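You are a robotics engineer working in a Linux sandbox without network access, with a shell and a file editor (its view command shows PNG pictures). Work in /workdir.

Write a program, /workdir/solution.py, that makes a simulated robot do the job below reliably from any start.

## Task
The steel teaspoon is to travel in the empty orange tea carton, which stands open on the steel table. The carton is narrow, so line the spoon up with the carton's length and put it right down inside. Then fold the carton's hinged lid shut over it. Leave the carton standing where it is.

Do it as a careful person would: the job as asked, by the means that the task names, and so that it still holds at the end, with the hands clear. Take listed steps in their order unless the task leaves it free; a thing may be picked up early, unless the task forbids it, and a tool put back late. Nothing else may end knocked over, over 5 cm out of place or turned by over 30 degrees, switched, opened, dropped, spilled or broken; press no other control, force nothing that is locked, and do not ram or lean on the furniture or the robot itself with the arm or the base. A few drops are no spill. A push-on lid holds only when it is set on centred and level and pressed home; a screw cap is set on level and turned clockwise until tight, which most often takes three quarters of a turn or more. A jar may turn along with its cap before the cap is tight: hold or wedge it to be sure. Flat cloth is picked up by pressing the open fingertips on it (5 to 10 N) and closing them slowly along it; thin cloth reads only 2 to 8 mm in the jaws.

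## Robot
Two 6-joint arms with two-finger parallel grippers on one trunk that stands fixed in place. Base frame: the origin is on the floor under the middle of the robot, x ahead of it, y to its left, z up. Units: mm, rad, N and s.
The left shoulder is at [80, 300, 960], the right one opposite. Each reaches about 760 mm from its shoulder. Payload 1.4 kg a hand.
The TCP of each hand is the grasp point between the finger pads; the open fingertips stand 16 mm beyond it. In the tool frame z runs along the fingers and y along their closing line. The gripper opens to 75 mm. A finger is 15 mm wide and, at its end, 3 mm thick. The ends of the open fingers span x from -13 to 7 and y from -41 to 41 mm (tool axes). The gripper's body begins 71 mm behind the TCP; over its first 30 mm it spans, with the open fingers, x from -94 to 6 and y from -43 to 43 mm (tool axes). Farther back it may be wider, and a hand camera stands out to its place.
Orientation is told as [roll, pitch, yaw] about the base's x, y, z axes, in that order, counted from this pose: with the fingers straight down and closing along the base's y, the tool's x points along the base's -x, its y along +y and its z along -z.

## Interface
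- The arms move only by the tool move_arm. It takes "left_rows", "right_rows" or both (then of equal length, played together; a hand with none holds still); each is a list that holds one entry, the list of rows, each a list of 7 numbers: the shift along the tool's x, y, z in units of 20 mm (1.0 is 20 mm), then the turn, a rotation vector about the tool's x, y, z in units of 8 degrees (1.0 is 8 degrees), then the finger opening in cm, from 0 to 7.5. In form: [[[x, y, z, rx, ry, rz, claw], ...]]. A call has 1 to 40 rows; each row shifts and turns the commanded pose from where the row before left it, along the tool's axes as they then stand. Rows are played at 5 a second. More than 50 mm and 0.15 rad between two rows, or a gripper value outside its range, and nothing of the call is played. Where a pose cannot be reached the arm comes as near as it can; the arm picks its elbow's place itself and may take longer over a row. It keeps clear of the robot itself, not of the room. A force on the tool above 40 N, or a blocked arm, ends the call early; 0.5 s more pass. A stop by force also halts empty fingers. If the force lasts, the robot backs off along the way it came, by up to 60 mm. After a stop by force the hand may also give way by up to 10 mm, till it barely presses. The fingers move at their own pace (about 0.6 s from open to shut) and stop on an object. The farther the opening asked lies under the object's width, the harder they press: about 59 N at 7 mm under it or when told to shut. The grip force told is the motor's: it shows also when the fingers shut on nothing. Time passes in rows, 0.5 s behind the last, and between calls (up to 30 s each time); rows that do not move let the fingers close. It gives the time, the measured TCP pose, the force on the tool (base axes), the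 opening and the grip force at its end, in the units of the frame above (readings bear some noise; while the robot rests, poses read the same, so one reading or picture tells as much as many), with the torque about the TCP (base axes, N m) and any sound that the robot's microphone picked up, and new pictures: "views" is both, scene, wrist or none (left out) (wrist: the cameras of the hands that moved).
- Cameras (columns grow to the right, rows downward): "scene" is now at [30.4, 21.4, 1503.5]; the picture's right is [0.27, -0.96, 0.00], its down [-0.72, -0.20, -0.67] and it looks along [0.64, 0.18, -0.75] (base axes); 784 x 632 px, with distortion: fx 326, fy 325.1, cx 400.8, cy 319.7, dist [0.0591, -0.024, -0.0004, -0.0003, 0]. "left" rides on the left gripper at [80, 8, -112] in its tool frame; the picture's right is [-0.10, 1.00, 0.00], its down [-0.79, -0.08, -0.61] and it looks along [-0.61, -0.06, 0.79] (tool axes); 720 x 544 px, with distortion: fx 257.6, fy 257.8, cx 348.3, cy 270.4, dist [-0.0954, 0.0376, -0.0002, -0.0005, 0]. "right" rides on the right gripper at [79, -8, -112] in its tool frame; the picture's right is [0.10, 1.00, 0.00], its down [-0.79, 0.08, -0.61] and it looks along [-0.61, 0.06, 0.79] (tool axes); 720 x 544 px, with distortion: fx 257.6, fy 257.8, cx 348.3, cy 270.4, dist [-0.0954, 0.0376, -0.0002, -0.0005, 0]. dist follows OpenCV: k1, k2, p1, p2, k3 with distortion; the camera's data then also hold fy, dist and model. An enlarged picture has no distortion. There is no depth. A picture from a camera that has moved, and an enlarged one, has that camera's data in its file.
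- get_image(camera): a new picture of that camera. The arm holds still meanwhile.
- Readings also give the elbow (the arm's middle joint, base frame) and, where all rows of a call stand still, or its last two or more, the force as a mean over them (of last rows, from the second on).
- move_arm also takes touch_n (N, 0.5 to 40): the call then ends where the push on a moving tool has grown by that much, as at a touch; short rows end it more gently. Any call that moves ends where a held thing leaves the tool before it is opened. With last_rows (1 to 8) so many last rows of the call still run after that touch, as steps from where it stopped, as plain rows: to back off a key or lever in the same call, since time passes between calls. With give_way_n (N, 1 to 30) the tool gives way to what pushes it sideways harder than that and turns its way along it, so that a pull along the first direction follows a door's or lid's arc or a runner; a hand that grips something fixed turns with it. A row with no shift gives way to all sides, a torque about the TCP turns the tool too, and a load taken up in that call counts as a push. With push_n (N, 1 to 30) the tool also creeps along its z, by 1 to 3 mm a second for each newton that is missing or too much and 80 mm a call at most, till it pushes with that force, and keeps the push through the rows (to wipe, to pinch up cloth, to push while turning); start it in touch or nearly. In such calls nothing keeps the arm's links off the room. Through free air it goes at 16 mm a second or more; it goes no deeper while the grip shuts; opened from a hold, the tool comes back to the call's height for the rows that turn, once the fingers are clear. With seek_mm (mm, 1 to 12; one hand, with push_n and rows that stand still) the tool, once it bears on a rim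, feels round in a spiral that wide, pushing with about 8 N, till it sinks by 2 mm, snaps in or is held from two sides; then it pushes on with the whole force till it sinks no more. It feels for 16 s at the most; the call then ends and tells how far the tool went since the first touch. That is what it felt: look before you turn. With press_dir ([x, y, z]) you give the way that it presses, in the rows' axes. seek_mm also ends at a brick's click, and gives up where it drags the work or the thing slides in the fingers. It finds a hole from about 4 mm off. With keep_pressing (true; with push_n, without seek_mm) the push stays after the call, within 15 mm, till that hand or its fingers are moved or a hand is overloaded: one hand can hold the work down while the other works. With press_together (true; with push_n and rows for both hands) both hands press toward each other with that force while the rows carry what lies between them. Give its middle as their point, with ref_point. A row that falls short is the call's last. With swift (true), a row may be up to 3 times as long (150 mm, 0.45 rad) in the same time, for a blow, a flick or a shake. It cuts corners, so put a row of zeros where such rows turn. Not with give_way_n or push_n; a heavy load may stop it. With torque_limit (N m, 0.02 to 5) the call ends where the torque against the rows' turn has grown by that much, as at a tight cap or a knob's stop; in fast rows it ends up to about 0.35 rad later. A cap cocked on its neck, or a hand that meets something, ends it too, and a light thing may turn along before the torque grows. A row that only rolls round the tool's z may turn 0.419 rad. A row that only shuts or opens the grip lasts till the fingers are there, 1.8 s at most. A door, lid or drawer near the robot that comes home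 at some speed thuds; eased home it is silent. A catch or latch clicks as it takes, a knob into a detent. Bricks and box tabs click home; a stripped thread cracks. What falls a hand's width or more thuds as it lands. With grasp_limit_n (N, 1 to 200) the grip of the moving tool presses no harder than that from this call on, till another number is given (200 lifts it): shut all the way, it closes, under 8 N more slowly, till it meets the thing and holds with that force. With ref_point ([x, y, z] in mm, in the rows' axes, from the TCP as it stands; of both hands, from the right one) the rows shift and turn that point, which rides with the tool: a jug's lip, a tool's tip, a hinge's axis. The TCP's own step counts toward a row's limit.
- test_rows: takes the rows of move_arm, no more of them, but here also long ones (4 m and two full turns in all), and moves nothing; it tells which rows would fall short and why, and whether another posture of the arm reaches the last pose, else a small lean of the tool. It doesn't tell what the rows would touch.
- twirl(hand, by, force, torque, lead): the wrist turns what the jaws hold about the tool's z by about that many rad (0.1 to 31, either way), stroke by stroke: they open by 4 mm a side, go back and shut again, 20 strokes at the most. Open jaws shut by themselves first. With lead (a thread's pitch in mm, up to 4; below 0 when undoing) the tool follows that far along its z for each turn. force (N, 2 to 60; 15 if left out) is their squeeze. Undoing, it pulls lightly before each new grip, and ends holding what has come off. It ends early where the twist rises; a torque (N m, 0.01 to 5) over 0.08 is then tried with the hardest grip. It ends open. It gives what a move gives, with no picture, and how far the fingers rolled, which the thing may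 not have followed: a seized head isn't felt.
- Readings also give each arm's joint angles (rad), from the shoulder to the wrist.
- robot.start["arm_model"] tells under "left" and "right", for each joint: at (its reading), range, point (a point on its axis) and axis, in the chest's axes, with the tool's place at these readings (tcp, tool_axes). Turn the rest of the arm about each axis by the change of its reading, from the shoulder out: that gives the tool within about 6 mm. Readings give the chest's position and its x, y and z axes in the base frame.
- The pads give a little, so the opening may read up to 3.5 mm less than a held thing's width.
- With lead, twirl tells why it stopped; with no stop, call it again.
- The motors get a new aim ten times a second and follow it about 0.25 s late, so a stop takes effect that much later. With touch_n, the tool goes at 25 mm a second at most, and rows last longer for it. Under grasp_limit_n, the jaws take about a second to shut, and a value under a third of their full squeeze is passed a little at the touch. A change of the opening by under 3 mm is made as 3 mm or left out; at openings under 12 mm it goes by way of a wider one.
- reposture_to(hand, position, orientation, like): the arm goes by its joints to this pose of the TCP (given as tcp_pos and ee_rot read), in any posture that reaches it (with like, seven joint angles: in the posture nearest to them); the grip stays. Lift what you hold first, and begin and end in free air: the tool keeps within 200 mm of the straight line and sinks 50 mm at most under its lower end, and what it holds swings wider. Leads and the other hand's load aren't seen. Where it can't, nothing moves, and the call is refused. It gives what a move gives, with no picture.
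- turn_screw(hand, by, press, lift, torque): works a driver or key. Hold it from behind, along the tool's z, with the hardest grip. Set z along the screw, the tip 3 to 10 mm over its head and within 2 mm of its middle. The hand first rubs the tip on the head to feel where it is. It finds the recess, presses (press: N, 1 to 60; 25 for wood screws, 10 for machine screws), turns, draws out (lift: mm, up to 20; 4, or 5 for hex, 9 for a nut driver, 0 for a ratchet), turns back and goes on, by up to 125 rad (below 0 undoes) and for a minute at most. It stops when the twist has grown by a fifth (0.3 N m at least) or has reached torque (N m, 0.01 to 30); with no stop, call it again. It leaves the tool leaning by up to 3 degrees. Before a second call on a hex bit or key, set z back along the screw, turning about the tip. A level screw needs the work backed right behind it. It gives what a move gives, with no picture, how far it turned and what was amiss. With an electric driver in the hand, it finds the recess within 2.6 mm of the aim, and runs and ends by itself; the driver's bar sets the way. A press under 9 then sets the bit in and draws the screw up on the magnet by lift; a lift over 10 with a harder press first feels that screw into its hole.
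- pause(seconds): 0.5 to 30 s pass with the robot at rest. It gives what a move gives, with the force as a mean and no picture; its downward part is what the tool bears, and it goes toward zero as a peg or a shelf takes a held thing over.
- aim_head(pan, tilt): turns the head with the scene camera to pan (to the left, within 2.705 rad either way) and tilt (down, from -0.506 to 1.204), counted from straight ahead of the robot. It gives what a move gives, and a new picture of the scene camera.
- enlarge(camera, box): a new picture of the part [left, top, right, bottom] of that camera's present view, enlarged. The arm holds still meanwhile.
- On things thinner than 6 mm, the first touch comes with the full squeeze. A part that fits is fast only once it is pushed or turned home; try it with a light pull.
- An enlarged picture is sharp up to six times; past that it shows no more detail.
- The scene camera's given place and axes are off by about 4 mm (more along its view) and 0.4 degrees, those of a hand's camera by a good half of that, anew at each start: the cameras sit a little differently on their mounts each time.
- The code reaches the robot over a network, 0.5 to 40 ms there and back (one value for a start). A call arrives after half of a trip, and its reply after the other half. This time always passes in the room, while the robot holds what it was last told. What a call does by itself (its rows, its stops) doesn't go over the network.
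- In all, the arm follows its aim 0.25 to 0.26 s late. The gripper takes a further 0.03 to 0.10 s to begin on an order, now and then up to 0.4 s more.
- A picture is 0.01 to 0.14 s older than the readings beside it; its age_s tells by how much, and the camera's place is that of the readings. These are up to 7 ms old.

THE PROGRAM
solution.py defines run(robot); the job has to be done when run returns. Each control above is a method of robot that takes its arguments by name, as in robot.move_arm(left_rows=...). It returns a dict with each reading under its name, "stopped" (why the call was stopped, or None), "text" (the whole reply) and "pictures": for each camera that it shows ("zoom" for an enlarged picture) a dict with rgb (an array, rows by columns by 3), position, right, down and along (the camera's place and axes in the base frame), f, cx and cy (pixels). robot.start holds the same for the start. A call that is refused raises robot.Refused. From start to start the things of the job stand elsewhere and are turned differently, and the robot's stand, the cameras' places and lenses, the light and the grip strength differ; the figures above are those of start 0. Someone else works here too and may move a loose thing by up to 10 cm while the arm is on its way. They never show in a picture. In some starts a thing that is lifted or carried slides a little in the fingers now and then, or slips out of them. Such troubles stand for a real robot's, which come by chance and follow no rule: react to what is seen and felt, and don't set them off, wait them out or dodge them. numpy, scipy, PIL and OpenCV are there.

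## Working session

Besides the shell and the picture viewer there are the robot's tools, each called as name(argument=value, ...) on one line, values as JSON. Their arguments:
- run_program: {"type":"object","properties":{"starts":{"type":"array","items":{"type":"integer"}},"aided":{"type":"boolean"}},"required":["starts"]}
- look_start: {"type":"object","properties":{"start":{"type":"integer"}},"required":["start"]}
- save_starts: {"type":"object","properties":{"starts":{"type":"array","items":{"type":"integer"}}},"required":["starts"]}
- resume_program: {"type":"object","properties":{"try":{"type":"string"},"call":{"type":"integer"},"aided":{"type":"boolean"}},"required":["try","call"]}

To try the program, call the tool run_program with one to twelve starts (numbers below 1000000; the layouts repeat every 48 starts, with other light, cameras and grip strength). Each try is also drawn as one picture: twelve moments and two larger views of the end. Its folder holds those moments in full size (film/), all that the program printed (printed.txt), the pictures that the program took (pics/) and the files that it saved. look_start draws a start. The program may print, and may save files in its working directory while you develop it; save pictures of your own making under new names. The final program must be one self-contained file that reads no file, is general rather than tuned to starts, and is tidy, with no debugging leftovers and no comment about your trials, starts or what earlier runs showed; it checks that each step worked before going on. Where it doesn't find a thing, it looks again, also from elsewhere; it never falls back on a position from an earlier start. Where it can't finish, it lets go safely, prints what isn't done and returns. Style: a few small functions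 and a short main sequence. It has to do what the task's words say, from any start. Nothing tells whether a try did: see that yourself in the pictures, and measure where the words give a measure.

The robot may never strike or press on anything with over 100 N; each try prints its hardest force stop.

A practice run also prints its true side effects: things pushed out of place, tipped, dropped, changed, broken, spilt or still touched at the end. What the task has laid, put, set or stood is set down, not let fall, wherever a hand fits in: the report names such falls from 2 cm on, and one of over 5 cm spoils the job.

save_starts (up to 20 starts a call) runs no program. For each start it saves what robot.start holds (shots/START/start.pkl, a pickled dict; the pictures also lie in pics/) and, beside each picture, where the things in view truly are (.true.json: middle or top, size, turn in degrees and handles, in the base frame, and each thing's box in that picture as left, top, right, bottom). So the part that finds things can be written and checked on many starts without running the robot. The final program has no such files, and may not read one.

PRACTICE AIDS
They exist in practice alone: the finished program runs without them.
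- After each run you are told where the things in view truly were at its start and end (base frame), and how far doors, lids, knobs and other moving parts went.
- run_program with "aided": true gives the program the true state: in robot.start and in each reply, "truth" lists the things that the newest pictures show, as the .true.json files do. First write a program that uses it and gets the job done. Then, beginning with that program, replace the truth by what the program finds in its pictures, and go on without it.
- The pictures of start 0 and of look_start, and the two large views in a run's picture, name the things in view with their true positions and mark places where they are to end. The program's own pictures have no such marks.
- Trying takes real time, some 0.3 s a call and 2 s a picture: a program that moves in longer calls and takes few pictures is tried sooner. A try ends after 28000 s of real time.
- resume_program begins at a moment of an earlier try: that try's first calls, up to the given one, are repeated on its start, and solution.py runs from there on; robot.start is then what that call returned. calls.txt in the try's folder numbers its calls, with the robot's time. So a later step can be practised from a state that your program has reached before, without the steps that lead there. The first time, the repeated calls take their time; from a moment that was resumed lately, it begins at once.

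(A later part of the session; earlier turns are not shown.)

```bash
cd /workdir && cat src/c_arm.py src/d_plan.py
```

```text
# ---------------------------------------------------------------- the robot

class Head:
    """The scene camera."""

    def __init__(self, robot):
        self.robot = robot

    def look(self, pan=None):
        if pan is not None:
            self.robot.aim_head(pan=pan, tilt=0.85)
        return self.robot.get_image(camera='scene')['pictures']['scene']

    def enlarge(self, box):
        return self.robot.enlarge(camera='scene', box=box)['pictures']['zoom']


class Arm:
    """One arm with its camera. It learns from sights of the carton where its hand truly is."""

    def __init__(self, robot, side):
        self.robot, self.side, self.sign = robot, side, 1 if side == 'left' else -1
        self.shoulder = np.array([60, 300 * self.sign, 960.0])
        self.low = np.array([-22.5 * self.sign - 38, -25, 27, -83, -68, -112])
        self.high = np.array([-22.5 * self.sign + 38, 85, 160, 83, 68, 112])
        self.error, self.sights = np.zeros(9), []       # offsets of the six joints and of the shoulder
        self.lag, self.held = np.zeros(6), None         # what the soft joints trail by; the spoon in the tool's frame
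        self.read(robot.start)
        self.aim, self.opening = self.reading, self.width
        pic = robot.start['pictures'][side]
        self.unskew = inv(fit_fingers(pic, self.reading, self.width))
        self.mount = self.unskew @ inv(self.reading) @ camera(pic)

    def read(self, reply):
        axes = Rotation.from_euler('xyz', reply[self.side + '_ee_rot']).as_matrix() @ np.diag([-1, 1, -1])
        self.reading = pose(axes, reply[self.side + '_tcp_pos'])
        self.q, self.width = joint_angles(self.shoulder, self.reading), reply[self.side + '_grip_width']

    def links(self, q, error=None):
        error = self.error if error is None else error
        return links(self.shoulder + error[6:], q + error[:6])

    def tool(self, q=None):
        return self.links(self.q if q is None else q)[2]

    def joints(self, T):
        return joint_angles(self.shoulder + self.error[6:], T, self.low[2] + self.error[2]) - self.error[:6]

    def raised(self, q, height):
        """The joint angles with the hand this much higher, lifted from the shoulder."""
        reach = norm(self.tool(q)[..., :2, 3] - self.shoulder[:2], axis=-1) - 20
        return q - np.degrees(height / reach)[..., None] * np.eye(6)[1]

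    def within(self, q):
        return np.clip(q, self.low - [2, 2, 0, 2, 2, 2], self.high + 2)

    def strain(self, q):
        """By how many degrees these joint angles pass the limits."""
        return (over(self.low - q) + over(q - self.high)).sum(-1)

    def learn(self, true_tool):
        """Take in one more sight of the tool's true pose; sights from postures like this one count more."""
        self.sights.append((self.q, true_tool))
        angles, tools = map(np.array, zip(*self.sights))
        doubt = np.outer(1 + 1.5 * np.tanh(norm(angles - self.q, axis=1) / 30), [0.8, 0.8, 0.8, 0.2, 0.2, 0.2])
        self.error = least_squares(lambda e: np.r_[(step(self.links(angles, e)[2], tools) / doubt).ravel(),
                                                   e[:6] / 2.5, e[6:] / 10], self.error, loss='soft_l1', f_scale=2).x

    def corrected(self, pic):
        eye = self.tool() @ self.unskew @ inv(self.reading) @ camera(pic)
        return dict(pic, right=eye[:3, 0], down=eye[:3, 1], along=eye[:3, 2], position=eye[:3, 3],
                    tool=self.tool(), opening=self.width)

    def look(self):
        self.read(self.robot.pause(seconds=0.5))
        return self.corrected(self.robot.get_image(camera=self.side)['pictures'][self.side])

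    def enlarge(self, box):
        return self.corrected(self.robot.enlarge(camera=self.side, box=box)['pictures']['zoom'])

    def send(self, rows):
        rows = [[*map(float, row), self.opening / 10] for row in rows]
        reply = self.robot.move_arm(**{self.side + '_rows': [rows]}, grasp_limit_n=25)
        self.read(reply)
        note_move(self, rows, reply)  # dev
        if reply['stopped']:
            self.aim, self.lag = self.reading, np.zeros(6)
            if 'left the tool' in reply['stopped']:
                raise Slip('the spoon slipped')
            raise Setback(f"the {self.side} arm was {reply['stopped']}")

    def move(self, path, pace=30.0):
        """Go through these joint angles, by up to pace millimetres a row."""
        corners = [joint_angles(self.shoulder, self.aim)] + [self.within(q) + self.lag for q in path]
        poses = [self.aim]
        for a, b in zip(corners, corners[1:]):
            fine = links(self.shoulder, np.linspace(a, b, 21))[2]
            rows = step(fine[:-1], fine[1:])
            size = max(norm(rows[:, :3], axis=1).max(), 4.5 * norm(rows[:, 3:], axis=1).max()) * 20
            poses += list(links(self.shoulder, np.linspace(a, b, int(size / pace) + 2)[1:])[2])
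        for k in range(0, len(poses) - 1, 39):
            part = np.array(poses[k:k + 40])
            self.aim = part[-1]
            self.send([*step(part[:-1], part[1:]) / [20, 20, 20, 8, 8, 8], np.zeros(6)])

    def settle(self, q, pace=8.0, tries=4):
        """Go to these joint angles and make up for what the soft joints fall short."""
        for _ in range(tries):
            self.move([q], pace)
            if apart(self.tool(q), self.tool()) < 1.5:
                return
            self.lag = np.clip(self.lag + 0.7 * (self.within(q) - self.q), -2.5, 2.5)

    def grip(self, opening):
        self.opening = opening
        self.send(np.zeros((7 if opening == SHUT else 3, 6)))


# ---------------------------------------------------------------- planning

def off_line(points, a, b):
    """Level distance of points from the stretch between a and b."""
    way, d = (b - a)[:2], (points - a)[..., :2]
    return norm(d - np.clip(d @ way / (way @ way + 1), 0, 1)[..., None] * way, axis=-1)


def clearance(arm, q, room, opening, held=None, lid=None, touching=None):
    """How far the arm, and the spoon if held, keep from everything but the 'table' or 'lid' that the fingers touch."""
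    elbow, wrist, tool = arm.links(q)
    lid, balls = room.lid if lid is None else lid, hand_balls(opening)
    x, y, z = np.moveaxis(apply(tool, balls[:, :3]), -1, 0)
    home = room.carton[:3, 3]
    work = off_line(np.stack([x, y, z], -1), home, home if room.spoon is None else room.spoon[:3, 3])
    other_arm = np.maximum(np.maximum(arm.sign * y + 240, 1150 - z), x - 430)
    unknown_things = np.maximum(z - TABLE - 160, 300 - work)
    zone = np.minimum(np.minimum(other_arm, unknown_things), x - 110) - balls[:, 3]

    forearm = elbow[..., None, :3, 3] + np.linspace(0, 1, 6)[:, None] * (wrist - elbow)[..., None, :3, 3]
    spoon = np.zeros((0, 3)) if held is None else apply(held, SPOON_POINTS)
    points = np.concatenate([np.stack([x, y, z], -1), forearm, apply(tool, spoon)], -2)
    radii = np.r_[balls[:, 3], np.full(6, 45), np.zeros(spoon.shape[-2])]
    local = apply(inv(room.carton), points).astype(np.float32)
    table = (local[..., 2] - radii)[..., 12 * (touching == 'table'):]
    carton = (carton_distance(local, lid) - radii)[..., 12 * (touching == 'lid'):]
    edges = apply(inv(tool) @ room.carton, carton_points(lid)).astype(np.float32)
    hand = hand_distance(edges, opening) + (touching == 'lid') * 2 * over(edges[..., 2] + 40)
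    return np.concatenate([zone, table, carton, hand], -1).min(-1)


def plan_route(arm, room, goal, margin=30):
    """Joint angles from here to the goal, wide of everything; a held spoon stays above the table."""
    start, along = arm.q, np.linspace(0, 3, 37)
    blend = over(1 - abs(along[:, None] - np.arange(4)))
    straight = np.linspace(start, goal, 4)
    least = min(8, *clearance(arm, straight[[0, 3]], room, arm.opening, arm.held) - 2)

    def corners(X):
        return straight + np.pad(X.reshape(-1, 2, 6), ((0, 0), (1, 1), (0, 0)))

    def cost(X):
        Q = blend @ corners(X)
        free = clearance(arm, Q, room, arm.opening, arm.held)
        steps = norm(np.diff(Q, axis=1) * [8, 8, 6, 4, 3, 2], axis=-1)
        risk = over(margin - free)**2 / 60
        if arm.held is not None:
            centres = (arm.tool(Q) @ arm.held)[..., :3, 3]
            risk += over(off_line(centres, centres[0, 0], centres[0, -1]) - 50) / 5
        strain = arm.strain(Q[:, [12, 24]]).sum(-1)
        return (steps * (1 + risk[:, 1:] + risk[:, :-1])).sum(-1) + 300 * strain + 1e5 * over(least - free).sum(-1)

    best, reach = np.zeros(12), np.tile([20, 35, 35, 45, 45, 60], 2)
    if cost(best[None])[0] > 1.3 * norm((goal - start) * [8, 8, 6, 4, 3, 2]) + 300:
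        found, found_cost = evolve(cost, -reach, reach, 300, 25, 60)
        best = found if found_cost < cost(best[None])[0] else best
    if cost(best[None])[0] > 1e5:
        raise Setback(f'the {arm.side} arm has no clear way')
    return corners(best)[0, 1:]


def plan_view(arm, room, targets, wrist=None, distance=240):
    """The cost and the joint angles of the best view on the targets, with the last two joints about as asked."""
    inside = apply(inv(room.carton), targets)

    def cost(Q):
        eye = arm.tool(Q) @ arm.mount
        x, y, z = np.moveaxis(apply(inv(eye), targets), -1, 0)
        way, local = eye[:, :3, 3] - targets.mean(0), apply(inv(room.carton), eye[:, :3, 3])
        total = ((over(abs(atan(x, z)) - 35) + over(abs(atan(y, z) + 22) - 15)).mean(1)
                 + abs(norm(way, axis=1) - distance) / 10 + over(50 - atan(way[:, 2], norm(way[:, :2], axis=1))) / 3
                 + over(40 - clearance(arm, Q, room, WIDE)))
        if wrist is None:
            return total + 60 * np.mean([behind_carton(point, local, room.lid) for point in inside], 0)
        off_lid = abs((local[:, 1] - 29) * sin(room.lid) + (local[:, 2] - RIM) * cos(room.lid))
        return total + over(55 - off_lid) + abs(Q[:, 4:] - wrist) @ [0.12, 0.1]

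    q, least = evolve(cost, arm.low, arm.high, 2500, 35)
    return least, arm, q


def plan_hover(arm, room, q):
    """Joint angles near these from which the hand's camera has the whole spoon in view."""
    targets = apply(room.spoon, SPOON_SIDE[[0, 6, -1]])

    def cost(X):
        eye = arm.tool(q + X) @ arm.mount
        x, y, z = np.moveaxis(apply(inv(eye), targets), -1, 0)
        way, local = eye[:, :3, 3] - targets[1], apply(inv(room.carton), eye[:, :3, 3])
        hidden = np.mean([behind_carton(point, local, room.lid) for point in apply(inv(room.carton), targets)], 0)
        return ((over(abs(atan(x, z)) - 42) + over(abs(atan(y, z)) - 36)).max(1) + 40 * hidden + norm(X, axis=1) / 4
                + over(45 - atan(way[:, 2], norm(way[:, :2], axis=1))) / 2 + over(norm(way, axis=1) - 240) / 5
                + 20 * arm.strain(q + X) + over(25 - clearance(arm, q + X, room, arm.opening)))

    found, least = evolve(cost, np.full(6, -25), np.full(6, 25), 600, 25, 80)
    return q + found * (least + 2 < cost(np.zeros((1, 6)))[0])


def seat(grip):
    """The tool's pose in the spoon's frame, the fingertips shut on the handle and down on the table."""
    axes = turn('x', grip.lean) @ turn('y', grip.pitch) @ turn('z', grip.facing) @ turn('x', 180)
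    rise, height = axes[..., 2, :3], spoon_height(grip.along)
    corner = np.clip(-8 * rise[..., 0], -1, 1)
    depth = (height - (5 - 3 * abs(corner)) * abs(rise[..., 0]) - 5 * abs(rise[..., 1])) / -rise[..., 2]
    return shift(grip.along, 0, height) @ axes @ shift(-1 - 3 * corner, 0, depth - 16)


def pinch(grip):
    """The tool's pose in the spoon's frame before it shuts; a skew or leaning pinch draws the spoon into its seat."""
    aside = 0.6 * spoon_height(grip.along) * sin(grip.lean) / cos(grip.lean)
    return shift(grip.along) @ turn('z', grip.skew) @ shift(-grip.along, -aside) @ seat(grip)


def straddle(grip):
    """The opening that the fingers come down with."""
    return NARROW + 0.6 * abs(grip.skew) + 0.4 * over(abs(grip.lean) - 10)


def pinch_cost(arm, room, T, opening):
    """A price for each of these tool poses on the table: 0 if it is easy, infinite if it is out of reach."""
    q = arm.joints(T)
    cost, within = np.full(len(T), np.inf), arm.strain(q) == 0
    low, middle, high = (clearance(arm, arm.raised(q[within], height), room, width, touching='table')
                         for height, width in ((0, NARROW), (HOVER / 3, opening), (HOVER, max(opening, WIDE))))
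    cost[within] = 6 * over(8 - np.minimum(low, middle)) + over(20 - high) + over(40 - q[within, 2])
    return cost + sum(20 * (apart(T, tried) < 20) for tried in room.tried)


def squared(grip, room):
    """The grip leaning as the spoon does, if it is on the handle's flat end, which else would turn on its side."""
    roll = np.degrees(np.arctan(room.posture[2, 1] / room.posture[1, 1]))
    return grip._replace(lean=np.where(grip.along < FLAT_END, 0.8 * roll, grip.lean))


def lean_price(along, off):
    return off**2 / 10 + 25 * over(abs(off) - 8) * (along < FLAT_END)


def easiest(arm, room, spoons, grip):
    """For each of these spoon poses, the price of this grip with the slight lean that suits best, and that lean."""
    cost, leans = np.full(len(spoons), np.inf), np.zeros(len(spoons))
    for off in (0, -7, 7, -14, 14):
        price, leaning = lean_price(grip.along, off), grip._replace(lean=grip.lean + off)
        open_to = np.flatnonzero(cost > price)
        new = price + pinch_cost(arm, room, spoons[open_to] @ pinch(leaning), straddle(leaning))
        better = new < cost[open_to]
        cost[open_to[better]], leans[open_to[better]] = new[better], leaning.lean
    return cost, leans


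def upturned(held):
    return held[..., 2, 2] > 0


def dipped(end, incline, yaw, roll, x, y, gap, upturned):
    """The spoon's pose in the carton's frame, its bowl down near one end and the gap over the floor."""
    T = (turn('z', end) @ shift(x, y) @ turn('z', yaw) @ turn('y', incline) @ turn('x', roll + 180 * upturned)
         @ shift(-70, 0, -9.5))
    return shift(z=FLOOR + 2 + gap - apply(T, SPOON_POINTS)[..., 2].min(-1)) @ T


DIP_LOW, DIP_HIGH = [10, -12, -60, 60, -8, 0], [70, 12, 60, 67, 8, 80]


def overhang(points):
    """How far these points in the carton's frame reach out of its mouth, where they are under the rim."""
    return over(np.minimum((abs(points[..., :2]) - [68, 21]).max(-1), RIM + 5 - points[..., 2]).max(-1))


def dip_cost(arm, room, held, end, X):
    """How far the spoon has yet to sink from this dip, with a price on tight spots and on a sideways hand."""
    spoon = dipped(end, *X.T, upturned(held))
    fingers = apply(spoon @ inv(held), np.linspace([0, 0, 16], [0, 0, -104], 25))
    through = over(8 - carton_distance(fingers, room.lid).min(-1)) + overhang(fingers) / 3
    tool = room.carton @ spoon @ inv(held)
    q, sink = arm.joints(tool), (spoon @ [0, 0, 7, 1])[:, 2] - FLOOR - 7
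    tight = over(7 - clearance(arm, q, room, LOOSE))
    return (sink + X[:, 5] + 6 * overhang(apply(spoon, SPOON_POINTS)) + 20 * (through + arm.strain(q))
            + 3 * tight * (1 + tight) + 60 * over(abs(tool[:, 2, 1]) - 0.4))


def final_grips(arms, room):
    """Grips near the handle's end, each with its arm and the cost of the best dip into the carton."""
    grips = []
    for arm, facing, pitch in product(arms, (0, 180), range(-40, 41, 8)):
        plans = [evolve(lambda X: dip_cost(arm, room, inv(seat(Grip(X[:, 0], pitch, facing))), end, X[:, 1:]),
                        [-58] + DIP_LOW, [-35] + DIP_HIGH, 500, 30, 60) for end in (0, 180)]
        x, least = min(plans, key=lambda plan: plan[1])
        if least < 220:
            grips.append((arm, Grip(x[0], pitch, facing), least + facing / 30))
    if not grips:
        raise Setback('no hand has a way into the carton')
    return grips


def plan_exit(arm, room, bottom):
    """The cost and the end of the best straight way, in joint angles, that lifts the held spoon out of the carton."""
    def cost(X):
        Q = bottom + X[:, None] * np.linspace(0, 1, 16)[1:, None]
        free = clearance(arm, Q, room, LOOSE, arm.held)
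        spoon = apply(inv(room.carton) @ arm.tool(Q) @ arm.held, SPOON_POINTS)
        height = spoon[:, -1, :, 2].min(-1) - RIM
        return (norm(X, axis=1) / 3 + 5 * over(18 - height) + 2 * over(height - 22) + 20 * arm.strain(bottom + X)
                + (0.7 * over(np.linspace(6, 18, 15) - free) + 30 * over(3 - free) + overhang(spoon)).sum(-1))

    way, least = evolve(cost, [-15, -35, -40, -45, -35, -45], [15, 25, 40, 45, 35, 45], 600, 30, 80)
    return least, bottom + way


def plan_dip(arm, room):
    """Joint angles with the held spoon just over the carton's mouth, and with its bowl down on the floor."""
    plans = []
    for end in (0, 180) * 3:
        x, dip = evolve(lambda X: dip_cost(arm, room, arm.held, end, X), DIP_LOW, DIP_HIGH, 1500, 60)
        if dip < min([plan[0] for plan in plans] + [260]):
            bottom = arm.joints(room.carton @ dipped(end, *x, upturned(arm.held)) @ inv(arm.held))
            way, mouth = plan_exit(arm, room, bottom)
            if way < 120:
                plans.append((dip + way, mouth, bottom))
                if dip + way <= min(plan[0] for plan in plans): note = (arm, room, x, dip, end, mouth - bottom, way, bottom)  # dev
    if not plans:
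        raise Setback(f'the {arm.side} hand has no way into the carton')
    note_dip(*note)  # dev
    return min(plans, key=lambda plan: plan[0])[1:]


def bare_spots(room, count=1500):
    """The spoon's own place, and random ones on bare table."""
    spots = on_table(*RANDOM.uniform([300, -380, -180], [690, 380, 180], (20 * count, 3)).T)
    cells = (apply(spots, SPOON_POINTS[::2])[..., 1::-1] - GRID[0, 0, 1::-1]) / 2
    return np.concatenate([room.spoon[None], spots[sample(room.bare, cells).min(-1) > 20][:count]])


def best_lift(arm, room, pitch, facing):
    """The cost and the grip of the easiest pinch with this pitch, to carry the spoon elsewhere."""
    along, least, best = np.array([-56, -42, -26, -10, 1, 12]), np.inf, Grip(0, pitch, facing)
    ways = [(lean**2 / 25 + skew**2 / 40, lean, skew) for lean in range(-56, 57, 7) for skew in range(-45, 46, 15)]
    for price, lean, skew in sorted(ways):
        grips = Grip(along, pitch, facing, lean, skew)
        T = room.spoon @ pinch(grips)
        if price < least and arm.strain(arm.joints(T)).min() == 0:
            swung = apply(inv(room.carton) @ T @ inv(seat(grips)), SPOON_POINTS)
            cost = (price + abs(along) / 10 + abs(pitch) / 16 + pinch_cost(arm, room, T, straddle(grips))
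                    + lean_price(along, lean - squared(grips, room).lean) + (along < FLAT_END) * skew**2 / 10
                    + 5 * over(3 - hand_distance(apply(inv(pinch(grips)), SPOON_OUTLINE[0]), straddle(grips)).min(-1))
                    + 5 * over(abs(skew) / 4 - carton_distance(swung, room.lid).min(-1)))
            if cost.min() < least:
                least, best = cost.min(), grips._replace(along=along[cost.argmin()])
    return least, best


def plan_pick(arms, room):
    """The arm and the grip to take the spoon with, and where to lay it for a better grip, if that is needed."""
    spots, options, takes, lifts = bare_spots(room), [], [], []
    for arm, grip, dip in room.grips:
        takes.append(easiest(arm, room, spots, grip)[0] + dip)
        (cost,), (lean,) = easiest(arm, room, room.spoon[None], squared(grip, room))
        options.append((cost + dip, arm, grip._replace(lean=lean), None))
    for arm, facing, pitch in product(arms, (0, 180), range(-48, 49, 8)):
        cost, grip = best_lift(arm, room, pitch, facing)
        lifts.append((cost, arm, grip, easiest(arm, room, spots, Grip(grip.along, pitch, facing))[0]))

    rest, lays = np.min(takes, 0), np.array([lift[-1] for lift in lifts])
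    rest = np.minimum(rest, (lays + (lays + rest).min(1, keepdims=True) + 35).min(0))
    rest += norm(spots[:, :3, 3] - room.spoon[:3, 3], axis=1) / 40 + 20
    for cost, arm, grip, lay in lifts:
        best = 1 + (lay + rest)[1:].argmin()
        options.append((cost + lay[best] + rest[best], arm, grip, spots[best]))
    least, *plan = min(options, key=lambda option: option[0])
    note_pick(room, least, *plan, np.array(takes), len(spots))  # dev
    if least > 400:
        raise Setback('the spoon is out of reach')
    return plan


def lid_push(arm, room, X, share, gap=0):
    """Joint angles with the shut fingers the gap off the lid when this share of its swing is done,
    and how far the fingertips then reach past the lid's face."""
    down, side, roll = (X[..., 2:5] + share * X[..., 5:8]).T
    way = room.carton[:3, 3] - arm.shoulder
    axes = turn('z', atan(way[1], way[0])) @ turn('y', down) @ turn('x', side) @ turn('z', roll)
    face = room.carton @ shift(0, 29, RIM + 1) @ turn('x', -room.lid * (1 - share))
    spot = shift(X[..., 0], -X[..., 1] - share * (44 - X[..., 1]))
    hand = spot @ pose((inv(face) @ axes)[..., :3, :3]) @ shift(-1, 0, -16)
    x, y, z = np.moveaxis(apply(hand, SHUT_FINGERS), -1, 0)
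    past = (-z * (abs(x) < 77) * (-y < 59 + 11 * (abs(x - 6) < 38))).max(-1)
    return arm.joints(face @ shift(z=past + gap) @ hand), past


def plan_fold(arm, room):
    """The cost and the parameters of the best way for this arm to push the lid round."""
    def cost(X):
        start = arm.raised(lid_push(arm, room, X, 0, 15)[0], 40)
        total = (abs(X[:, 0]) / 10 + abs(X[:, 1] - 43) + norm(X[:, 5:], axis=1) / 10 + 20 * arm.strain(start)
                 + over(15 - clearance(arm, start, room, SHUT)))
        for share in np.linspace(0, 1, 6):
            q, past = lid_push(arm, room, X, share)
            free = clearance(arm, q, room, SHUT, lid=room.lid * (1 - share), touching='lid')
            flank = abs(arm.tool(q)[:, :3, 2] @ (room.carton @ turn('x', -room.lid * (1 - share)))[:3, 2] + 1)
            total += 20 * arm.strain(q) + 2 * over(15 - free) + over(past - 5) / 2 + 100 * over(flank - 1.85)
        return total

    x, least = evolve(cost, [-58, 38, 90, -70, -112, -45, -60, -60], [58, 50, 185, 70, 112, 45, 60, 60], 2500, 35)
    note_fold(arm, x, least)  # dev
    return least, arm, x
```

```bash
cd /workdir && cat src/e_task.py src/z_dev.py
```

```text
# ---------------------------------------------------------------- finding things

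class Room:
    """What is known of the things and of the job's progress."""

    def __init__(self):
        self.carton, self.lid, self.picture = None, LID_OPEN, None      # with the picture that it was measured in
        self.spoon, self.posture = None, UPRIGHT                        # the spoon's level frame, and its pose in that
        self.bare = None                                                # top view of the free table
        self.grips, self.grip, self.tried = None, None, []              # grips for the carton; the last one; pinches
        self.measured = self.dipped = self.released = self.stowed = False


def travel(arm, room, goal):
    arm.lag = np.zeros(6)
    if abs(goal - arm.q).max() > 3:
        arm.move(plan_route(arm, room, goal))


def refit_carton(head, pic, room, rough):
    """Measure the carton and its lid in an enlarged picture, from a rough pose; tells whether it was there."""
    def place(x):
        return rough @ shift(*x.T[:3]) @ turn('z', x.T[3])

    close = head.enlarge(box_round(pic, apply(rough, carton_points(LID_OPEN)), 35))
    fits = [fit_carton(close, place, np.array([16, 16, 8, 8.0]), lid) for lid in {room.lid, lid_angle(close, rough)}]
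    T, quality = max(fits, key=lambda fit: fit[1])
    if quality > 0.6:
        ray = T[:3, 3] - close['position']
        room.carton, room.lid = levelled(shift(*ray * (TABLE - T[2, 3]) / ray[2]) @ T), lid_angle(close, T)
        room.picture = pic
    note_carton(close, T, quality, room.lid)  # dev
    return quality > 0.6


def find_carton(head, room):
    """Find the carton where it last was, or else anywhere; tells whether it has moved."""
    before = room.carton
    for pan in (None, 0.2, -0.2, 0.6):
        pic = head.look(pan)
        if (before is not None and refit_carton(head, pic, room, before)
                or refit_carton(head, pic, room, guess_carton(pic, room.lid))):
            moved = before is None or apart(before, room.carton) > 3
            room.grips = None if moved else room.grips
            return moved
    raise Setback('the carton was not found')


def check_carton(head, room):
    """Make sure that the carton has not been moved since it was last found."""
    count = new_orange(room.picture, head.look(), room.carton)
    log('new orange', count)  # dev
    if count > 25:
        raise Setback('the carton has been moved')


def sight_hand(arm, room, span):
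    """Learn where the hand truly is from how its camera sees the carton; tells whether it saw it."""
    pic, tool, seen = arm.look(), arm.tool(), room.carton
    if in_sight(pic, apply(seen, carton_points(room.lid))).mean() < 0.6:
        return False

    def place(x):
        return tool @ twist(x) @ inv(tool) @ seen

    seen, quality = fit_carton(pic, place, np.repeat(span, 3), room.lid)
    first = quality  # dev
    close = arm.enlarge(box_round(pic, apply(seen, carton_points(room.lid)), 20))
    seen, quality = fit_carton(close, place, np.repeat([3, 1.5], 3), room.lid)
    note_sight(arm, room, close, seen, quality, first)  # dev
    if quality > 0.73:
        arm.learn(room.carton @ inv(seen) @ tool)
    return quality > 0.73


def measure_arms(head, arms, room):
    """Learn each arm's errors from three sights of the carton."""
    for arm in arms:
        arm.sights, arm.error = [], np.zeros(9)
        for wrist in ((20, -60), (-20, 60), (0, 0), (-20, -80), (20, 80), (0, 30), (0, -30)):
            if len(arm.sights) < 3:
                travel(arm, room, plan_view(arm, room, apply(room.carton, carton_points(room.lid)[::8]), wrist)[2])
                if not sight_hand(arm, room, (10.0, 4.0) if arm.sights else (18.0, 8.0)):
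                    check_carton(head, room)
        travel(arm, room, PARKED)
    if find_carton(head, room) or min(len(arm.sights) for arm in arms) < 2:
        raise Setback('the arms could not be measured against the carton')
    room.measured = True


def best_spoon(pic, room, frames, postures, span):
    """The pose of the spoon that fits best near these level frames, resting about so; None if none fits well."""
    fits = []
    for frame, posture in product(frames, postures):
        def place(x):
            return frame @ shift(*x.T[:3]) @ turn('z', x.T[3]) @ posture @ shift(z=7) @ turn('x', x.T[4]) @ shift(z=-7)

        T, quality = fit_spoon(pic, place, np.array(span, float), room.carton)
        fits.append((quality - 0.07 * (posture[2, 2] < 0) * (len(postures) > 1), T))
    quality, T = max(fits, key=lambda fit: fit[0])
    note_spoon(pic, room, T, quality, [f[0] for f in fits])  # dev
    return T if quality > (0.66 if 'tool' in pic else 0.56) else None


def refit_spoon(eye, pic, room, rough, postures, roll):
    """Measure the spoon on the table in an enlarged picture, from a rough pose; tells whether it was there."""
    close = eye.enlarge(box_round(pic, apply(rough, SPOON_POINTS), 40))
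    T = best_spoon(close, room, [rough], postures, [25, 18, 5 if 'tool' in pic else 0.1, 14, roll])
    if T is not None:
        room.spoon = levelled(T @ shift(z=2))
        room.posture = shift(z=TABLE + 7 - (T @ shift(z=7))[2, 3]) @ inv(room.spoon) @ T
    return T is not None


def sight_spoon(eye, room):
    """Look for the spoon anywhere on the table; tells whether it was found."""
    pic = eye.look()
    guesses = guess_spoons(roughness(pic, room.carton), 3)
    return any(refit_spoon(eye, pic, room, guess, [UPRIGHT, UPTURNED], 18) for guess in guesses)


def sight_inside(arms, room):
    """Look into the carton; tells whether the spoon lies on its floor."""
    floor = apply(room.carton, np.array(list(product((-55, 0, 55), (-14, 14), [FLOOR + 5]))))
    _, arm, q = min((plan_view(arm, room, floor, distance=230) for arm in arms), key=lambda plan: plan[0])
    log('inside view', f'{_:.0f}')  # dev
    travel(arm, room, q)
    close = arm.enlarge(box_round(arm.look(), floor, 30))
    travel(arm, room, PARKED)
    frames = room.carton @ shift(z=FLOOR) @ turn('z', np.array([0, 180]))
    return best_spoon(close, room, frames, [UPRIGHT, UPTURNED], [8, 20, 5, 14, 25]) is not None


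def search_table(arms, room):
    """Look for the spoon with the hands' cameras, behind the carton first; tells whether it was found."""
    home = room.carton[:3, 3]
    away = on_table(*home[:2], atan(home[1], home[0]))
    for (x, y), arm in product(((110, 0), (0, -190), (0, 190)), arms[::-1]):
        cost, _, q = plan_view(arm, room, apply(away, np.array([[x, y - 50, 5], [x, y + 50, 5.0]])), distance=280)
        log('search view', x, y, arm.side, f'{cost:.0f}')  # dev
        if cost < 60:
            travel(arm, room, q)
            found = sight_spoon(arm, room)
            travel(arm, room, PARKED)
            if found:
                return True
    return False


def find_spoon(head, arms, room):
    """Tells whether the spoon is in the carton; if it is not, it has been found on the table."""
    if room.dipped and sight_inside(arms, room):
        return True
    if sight_spoon(head, room) or search_table(arms, room):
        return False
    if room.released or sight_inside(arms, room):
        return True
    raise Setback('the spoon was not found')


# ---------------------------------------------------------------- handling

def bear_down(arm, q):
    """Go down to these joint angles and on, till something bears the hand."""
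    heights = []
    while len(heights) < 3 or heights[-3] - heights[-1] > 2:
        if len(heights) == 8:
            raise Setback(f'the {arm.side} hand met nothing where it should have')
        arm.move([arm.raised(q, -3 * len(heights))], 4)
        heights.append(arm.tool()[2, 3])
    log('touch', r1(np.array(heights) - arm.tool(q)[2, 3]), 'tool axes', r1(step(arm.tool(q), arm.tool())))  # dev


def touch_table(arm, q):
    for height in (25, 16, 8):
        arm.settle(arm.raised(q, height), tries=1)
    bear_down(arm, q)


def check_grip(arm):
    if not 3 < arm.width < 12:
        raise Slip('the spoon is not held by its edges')


def check_hold(arm):
    """Measure how the spoon now sits in the fingers; tells how far its ends have moved."""
    before, pic, spoon = arm.held, arm.look(), arm.tool() @ arm.held
    check_grip(arm)
    pivot = shift(*apply(inv(arm.held), np.array([[1, 0, 14.0]]))[0])
    close = arm.enlarge(box_round(pic, apply(spoon, SPOON_POINTS), 25))
    T, quality = fit_spoon(close, lambda x: spoon @ pivot @ twist(x) @ inv(pivot), np.array([8, 1, 1.5, 15, 12, 8.0]))
    note_hold(arm, close, T, quality, pivot)  # dev
    if quality > 0.7:
        arm.held = inv(arm.tool()) @ T
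    return apart(before, arm.held)


def pick(arm, room, grip):
    """Look at the spoon from close by, pinch it and lift it."""
    arm.grip(max(WIDE, straddle(grip)))
    room.tried.append(room.spoon @ pinch(grip))
    travel(arm, room, plan_hover(arm, room, arm.raised(arm.within(arm.joints(room.tried[-1])), HOVER)))
    if not refit_spoon(arm, arm.look(), room, room.spoon, [room.posture], 5):
        raise Setback('the spoon is not where it was')
    (cost,), (lean,) = easiest(arm, room, room.spoon[None], squared(grip, room))
    log(f'ease {cost:.0f} lean {lean:.0f}')  # dev
    if cost > 200:
        raise Setback('the spoon lies beyond this grip')
    grip = grip._replace(lean=lean)
    q = arm.joints(room.spoon @ pinch(grip))
    travel(arm, room, arm.raised(q, HOVER))
    for k, opening in enumerate(np.arange(straddle(grip), 11, -10 if abs(lean) > 10 else -75)):
        arm.grip(opening)
        (bear_down if k else touch_table)(arm, arm.raised(q, opening / 2 * abs(sin(lean))))
    arm.held, room.grip = inv(seat(grip)) @ room.posture, grip
    arm.grip(SHUT)
    arm.move([arm.raised(q, HOVER)], 10)
    log('width', arm.width)  # dev
    if not 0.4 < arm.width < 12:
        raise Slip('the spoon was not caught')


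def lay(arm, room, spots, prices=0):
    """Lay the held spoon down on the best of these spots."""
    grip = room.grip._replace(lean=0, skew=0)
    cost, leans = easiest(arm, room, spots, grip)
    best = (cost + prices).argmin()
    if cost[best] > 400:
        raise Setback('there is no place to lay the spoon')
    q = arm.joints(spots[best] @ seat(grip._replace(lean=leans[best])))
    travel(arm, room, arm.raised(q, HOVER))
    touch_table(arm, q)
    arm.grip(NARROW)
    arm.held = None
    arm.move([arm.raised(q, HOVER)], 10)


def lower_into_carton(head, arm, room):
    """Line the spoon up over the carton, lower its bowl to the floor, let go and come out the same way."""
    check_hold(arm)
    for _ in range(3):
        mouth, bottom = (arm.tool(q) for q in plan_dip(arm, room))
        travel(arm, room, arm.joints(mouth))
        if check_hold(arm) < 10:
            break
    sight_hand(arm, room, (7.0, 2.5))
    way, depth, room.dipped = np.linspace(arm.joints(mouth), arm.joints(bottom), 7), 0, True
    try:
        for depth, q in enumerate(way):
            arm.settle(q, tries=2 if depth < 6 else 3)
            if depth % 2 == 0:
                check_carton(head, room)
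        check_grip(arm)
        note_in(arm, room)  # dev
        arm.grip(LOOSE)
        arm.held, room.released = None, True
        note_in(arm, room)  # dev
    finally:
        for q in way[:depth][::-1]:
            arm.settle(q, tries=1)


def move_spoon(head, arms, room):
    """Take the spoon into the carton, or to a place where it can be gripped for that."""
    room.dipped = room.released = False
    room.bare = bare_table(roughness(room.picture, room.carton), room)
    room.grips = room.grips or final_grips(arms, room)
    arm, grip, spot = plan_pick(arms, room)
    pick(arm, room, grip)
    if spot is None:
        room.grips = [(hand, other, cost + 8 * (other.pitch == grip.pitch)) for hand, other, cost in room.grips]
        lower_into_carton(head, arm, room)
    else:
        lay(arm, room, spot[None])


def fold_lid(head, arms, room):
    cost, arm, x = min((plan_fold(arm, room) for arm in arms), key=lambda plan: plan[0])
    log(f'FOLD {arm.side[0]} {cost:.0f}', brief=True)  # dev
    if cost > 200:
        raise Setback('the lid is out of reach')

    def push(share, gap):
        return lid_push(arm, room, x, share, gap)[0]

    arm.grip(SHUT)
    travel(arm, room, arm.raised(push(0, 15), 40))
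    sight_hand(arm, room, (7.0, 2.5))
    arm.settle(push(0, 15), tries=2)
    check_carton(head, room)
    for share in np.linspace(0, 0.9, 8):
        arm.settle(push(share, 1), 5, tries=1)
    room.lid = 0
    arm.move([push(1, 2)], 2)
    bear_down(arm, push(1, 0))
    arm.move([arm.raised(push(1, 0), 40)], 8)


def put_back(head, arm, room):
    """Lay the held spoon down on the nearest free piece of table."""
    if arm.tool()[2, 3] > TABLE + 100:
        arm.move([arm.raised(arm.q, 60)], 10)
        travel(arm, room, arm.raised(arm.joints(room.spoon @ pinch(room.grip)), 220))
        find_carton(head, room)
    spots = bare_spots(room)
    free = carton_distance(apply(inv(room.carton) @ spots, SPOON_POINTS), room.lid).min(-1)
    lay(arm, room, spots, apart(spots, room.spoon) / 40 + 10 * over(20 - free))


def clear_hands(head, arms, room):
    """Empty the hands and park them."""
    for arm in arms:
        if arm.width <= 0.4:
            arm.held = None
        if arm.held is not None:
            put_back(head, arm, room)
        if room.carton is None:
            arm.opening = WIDE
            arm.move([PARKED])
        else:
            if clearance(arm, arm.q, room, arm.opening) < 10:
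                arm.move([arm.raised(arm.q, 50)], 10)
            travel(arm, room, PARKED)


def next_step(head, arms, room):
    """See how things stand and do what comes next; tells whether the job is done."""
    find_carton(head, room)
    if not room.measured:
        measure_arms(head, arms, room)
    room.stowed = room.stowed or find_spoon(head, arms, room)
    done = room.stowed and room.lid < 4
    if not room.stowed:
        move_spoon(head, arms, room)
    elif not done:
        fold_lid(head, arms, room)
    return done


def give_up(head, arms, room, troubles):
    """Put down what is held, park the hands and say what is left undone."""
    for _ in range(3):
        with suppress(*troubles):
            clear_hands(head, arms, room)
            break
    print('Not done:', 'the lid is not shut.' if room.stowed else 'the spoon is not in the carton, nor the lid shut.')


def run(robot):
    head, arms, room = Head(robot), [Arm(robot, 'left'), Arm(robot, 'right')], Room()
    DEV.room = room  # dev
    troubles, patience = (Setback, robot.Refused), 36
    while patience > 0:
        patience -= 1
        try:
            clear_hands(head, arms, room)
            if next_step(head, arms, room):
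                log('DONE lid', room.lid, brief=True)  # dev
                return
        except troubles as trouble:
            log('!', str(trouble)[:45], brief=True)  # dev
            patience -= 0 if isinstance(trouble, Slip) else 2
    give_up(head, arms, room, troubles)


import json,pickle,time,traceback
from types import SimpleNamespace
DEV=SimpleNamespace(truth={},n=0,calls=0,t0=time.process_time(),f=None,robot=None,brief=[])
def log(*a,brief=False):
    t=' '.join(str(v) for v in a)
    DEV.f.write(f'[{DEV.calls}] {t}\n');DEV.f.flush()
    if brief: DEV.brief.append(t)
def r1(v,n=1): return np.round(np.asarray(v,float),n).tolist()
def true_pose(name):
    t=DEV.truth.get(name)
    if t is None: return None
    return on_table(*t['centre'][:2],t['yaw'])
def rel(room_carton,T):
    S,C=true_pose('teaspoon'),true_pose('tea box')
    if S is None or C is None: return ''
    t=DEV.truth['teaspoon']
    est=C@inv(room_carton)@T
    c=(est@[0,0,7,1])[:3]
    return f"err {r1(c-t['centre'])} yaw {(atan(est[1,0],est[0,0])-t['yaw']+180)%360-180:.1f} tilt est {np.degrees(np.arccos(est[2,2])):.0f} true {t.get('tilt')}"
def overlay(pic,P,name,extra=None):
    DEV.n+=1;im=np.ascontiguousarray(pic['rgb'][...,::-1])
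    pickle.dump(({k:v for k,v in pic.items() if k!='rgb'},cv2.imencode('.png',im)[1],extra,dict(DEV.truth)),open(f'd{DEV.n:02d}_{name}.pkl','wb'))
    for u,v in project(pic,P):
        if abs(u)<3000 and abs(v)<3000: cv2.circle(im,(int(u*8),int(v*8)),8,(0,255,0),-1,cv2.LINE_AA,3)
    cv2.imwrite(f'o{DEV.n:02d}_{name}.jpg',im);return f'o{DEV.n:02d}'
def note_move(arm,rows,r):
    d=step(arm.aim,arm.reading);want=links(arm.shoulder,joint_angles(arm.shoulder,arm.aim)-arm.lag)[2]
    odd=[l for l in r['text'].split('\n') if not l.startswith(('left_','right_','time_s','chest','head pan','truth')) and l.strip() and 'played' not in l][:3]
    log('   mv',arm.side[0],len(rows),r1(arm.tool()[:3,3],0),'miss',r1(arm.reading[:3,3]-want[:3,3]),f'{norm(step(want,arm.reading)[3:]):.1f}','F',r1(r[arm.side+'_contact_force'],0),'w',arm.width,r['stopped'] or '',[o[:150] for o in odd if 'heard' in o or 'reach' in o or 'short' in o] or '')
    if r['stopped']: log('STOP',r['stopped'],brief='left the tool' not in r['stopped'])
def note_carton(pic,T,q,lid):
    C=true_pose('tea box');log('carton',overlay(pic,apply(T,carton_look(pic,T,lid)[0]),'carton',dict(T=T,lid=lid)),f'q{q:.2f}','lid',lid,r1(T[:3,3]),'' if C is None else r1(step(C,T)))
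def note_lid(pic,room): log('LID',room.lid,overlay(pic,apply(room.carton,carton_look(pic,room.carton,room.lid)[0]),'lid',dict(T=room.carton,lid=room.lid)),brief=True)
def note_sight(arm,room,pic,seen,q,q0):
    log('sight',arm.side,overlay(pic,apply(seen,carton_look(pic,seen,room.lid)[0]),'sight',dict(T=seen,lid=room.lid,prior=room.carton)),f'q{q0:.2f} {q:.2f}','tool off',r1(step(arm.tool(),room.carton@inv(seen)@arm.tool())),'carton',r1(step(room.carton,seen)))
def note_spoon(pic,room,T,q,qs):
    log('spoon','wrist' if 'tool' in pic else 'head',overlay(pic,apply(T,SPOON_OUTLINE[0]),'spoon',dict(T=T,carton=room.carton)),f'q{q:.2f}',r1(qs,2),r1(T[:2,3]),rel(room.carton,T))
def note_hold(arm,pic,T,q,pivot):
    log('hold',overlay(pic,apply(T,SPOON_OUTLINE[0]),'hold',dict(T=T,held=arm.held,carton=DEV.room.carton)),f'q{q:.2f}','w',arm.width,r1(step(arm.tool()@arm.held@pivot,T@pivot)),'nominal',rel(DEV.room.carton,arm.tool()@arm.held),'| fit',rel(DEV.room.carton,T))
def gdesc(g): return f"f{g.facing} s{g.along:.0f} p{g.pitch} l{g.lean:.0f} k{g.skew}"
def note_pick(room,least,arm,grip,put,takes,n):
    DEV.n+=1;im=room.picture['rgb'][...,::-1].copy()
    for u,v in project(room.picture,GRID[::5,::5][room.bare[::5,::5]>25]): cv2.circle(im,(int(u),int(v)),0,(255,0,0),-1)
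    if put is not None: cv2.circle(im,tuple(int(v) for v in project(room.picture,put[None,:3,3])[0]),4,(0,255,0),-1)
    cv2.imwrite(f'o{DEV.n:02d}_bare.jpg',im)
    log(f"(dir {takes[:,0].min():.0f} best {min(g[2] for g in room.grips):.0f} n{n})",'' if put is None else r1(put[:2,3],0))
    log(f"{'PICK' if put is None else 'STAGE'} {least:.0f} {arm.side[0]} {gdesc(grip)}",brief=True)
def note_dip(arm,room,x,c,end,way,wc,bottom): log(f'DIP {c:.0f}/{wc:.0f}',brief=True);log(end,r1(x,0),'clear',r1(clearance(arm,bottom+way*np.linspace(0,1,7)[:,None],room,LOOSE,arm.held),0))
def note_fold(arm,x,c): log(f'fold {arm.side[0]} {c:.0f}',r1(x,0))
def note_in(arm,room):
    if not DEV.aided: return
    pic=arm.look();Head(arm.robot).look();S,C=true_pose('teaspoon'),true_pose('tea box');t=DEV.truth.get('teaspoon')
    if arm.held is not None: log('in',overlay(pic,apply(arm.tool()@arm.held,SPOON_OUTLINE[0]),'in'),rel(room.carton,arm.tool()@arm.held))
    log('in',r1(apply(inv(C),np.array([t['centre']]))[0],0),t.get('tilt'),brief=arm.held is None)
class Spy:
    def __init__(s,robot): s.robot=robot;s.start=robot.start;s.take(robot.start)
    def take(s,r):
        for t in r.get('truth') or []: DEV.truth[t['name']]=t
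    def __getattr__(s,k):
        f=getattr(s.robot,k)
        if k=='Refused': return f
        def g(**kw):
            DEV.calls+=1;r=f(**kw);s.take(r);return r
        return g
real_run=run
def run(robot):
    DEV.f=open('log.txt','w');DEV.aided='truth' in robot.start
    try: real_run(Spy(robot))
    except Exception as e:
        log(traceback.format_exc());log('CRASH',repr(e),brief=True)
    log(f'cpu {time.process_time()-DEV.t0:.0f} calls {DEV.calls}',brief=True)
    print(' | '.join(DEV.brief)[-600:])
```

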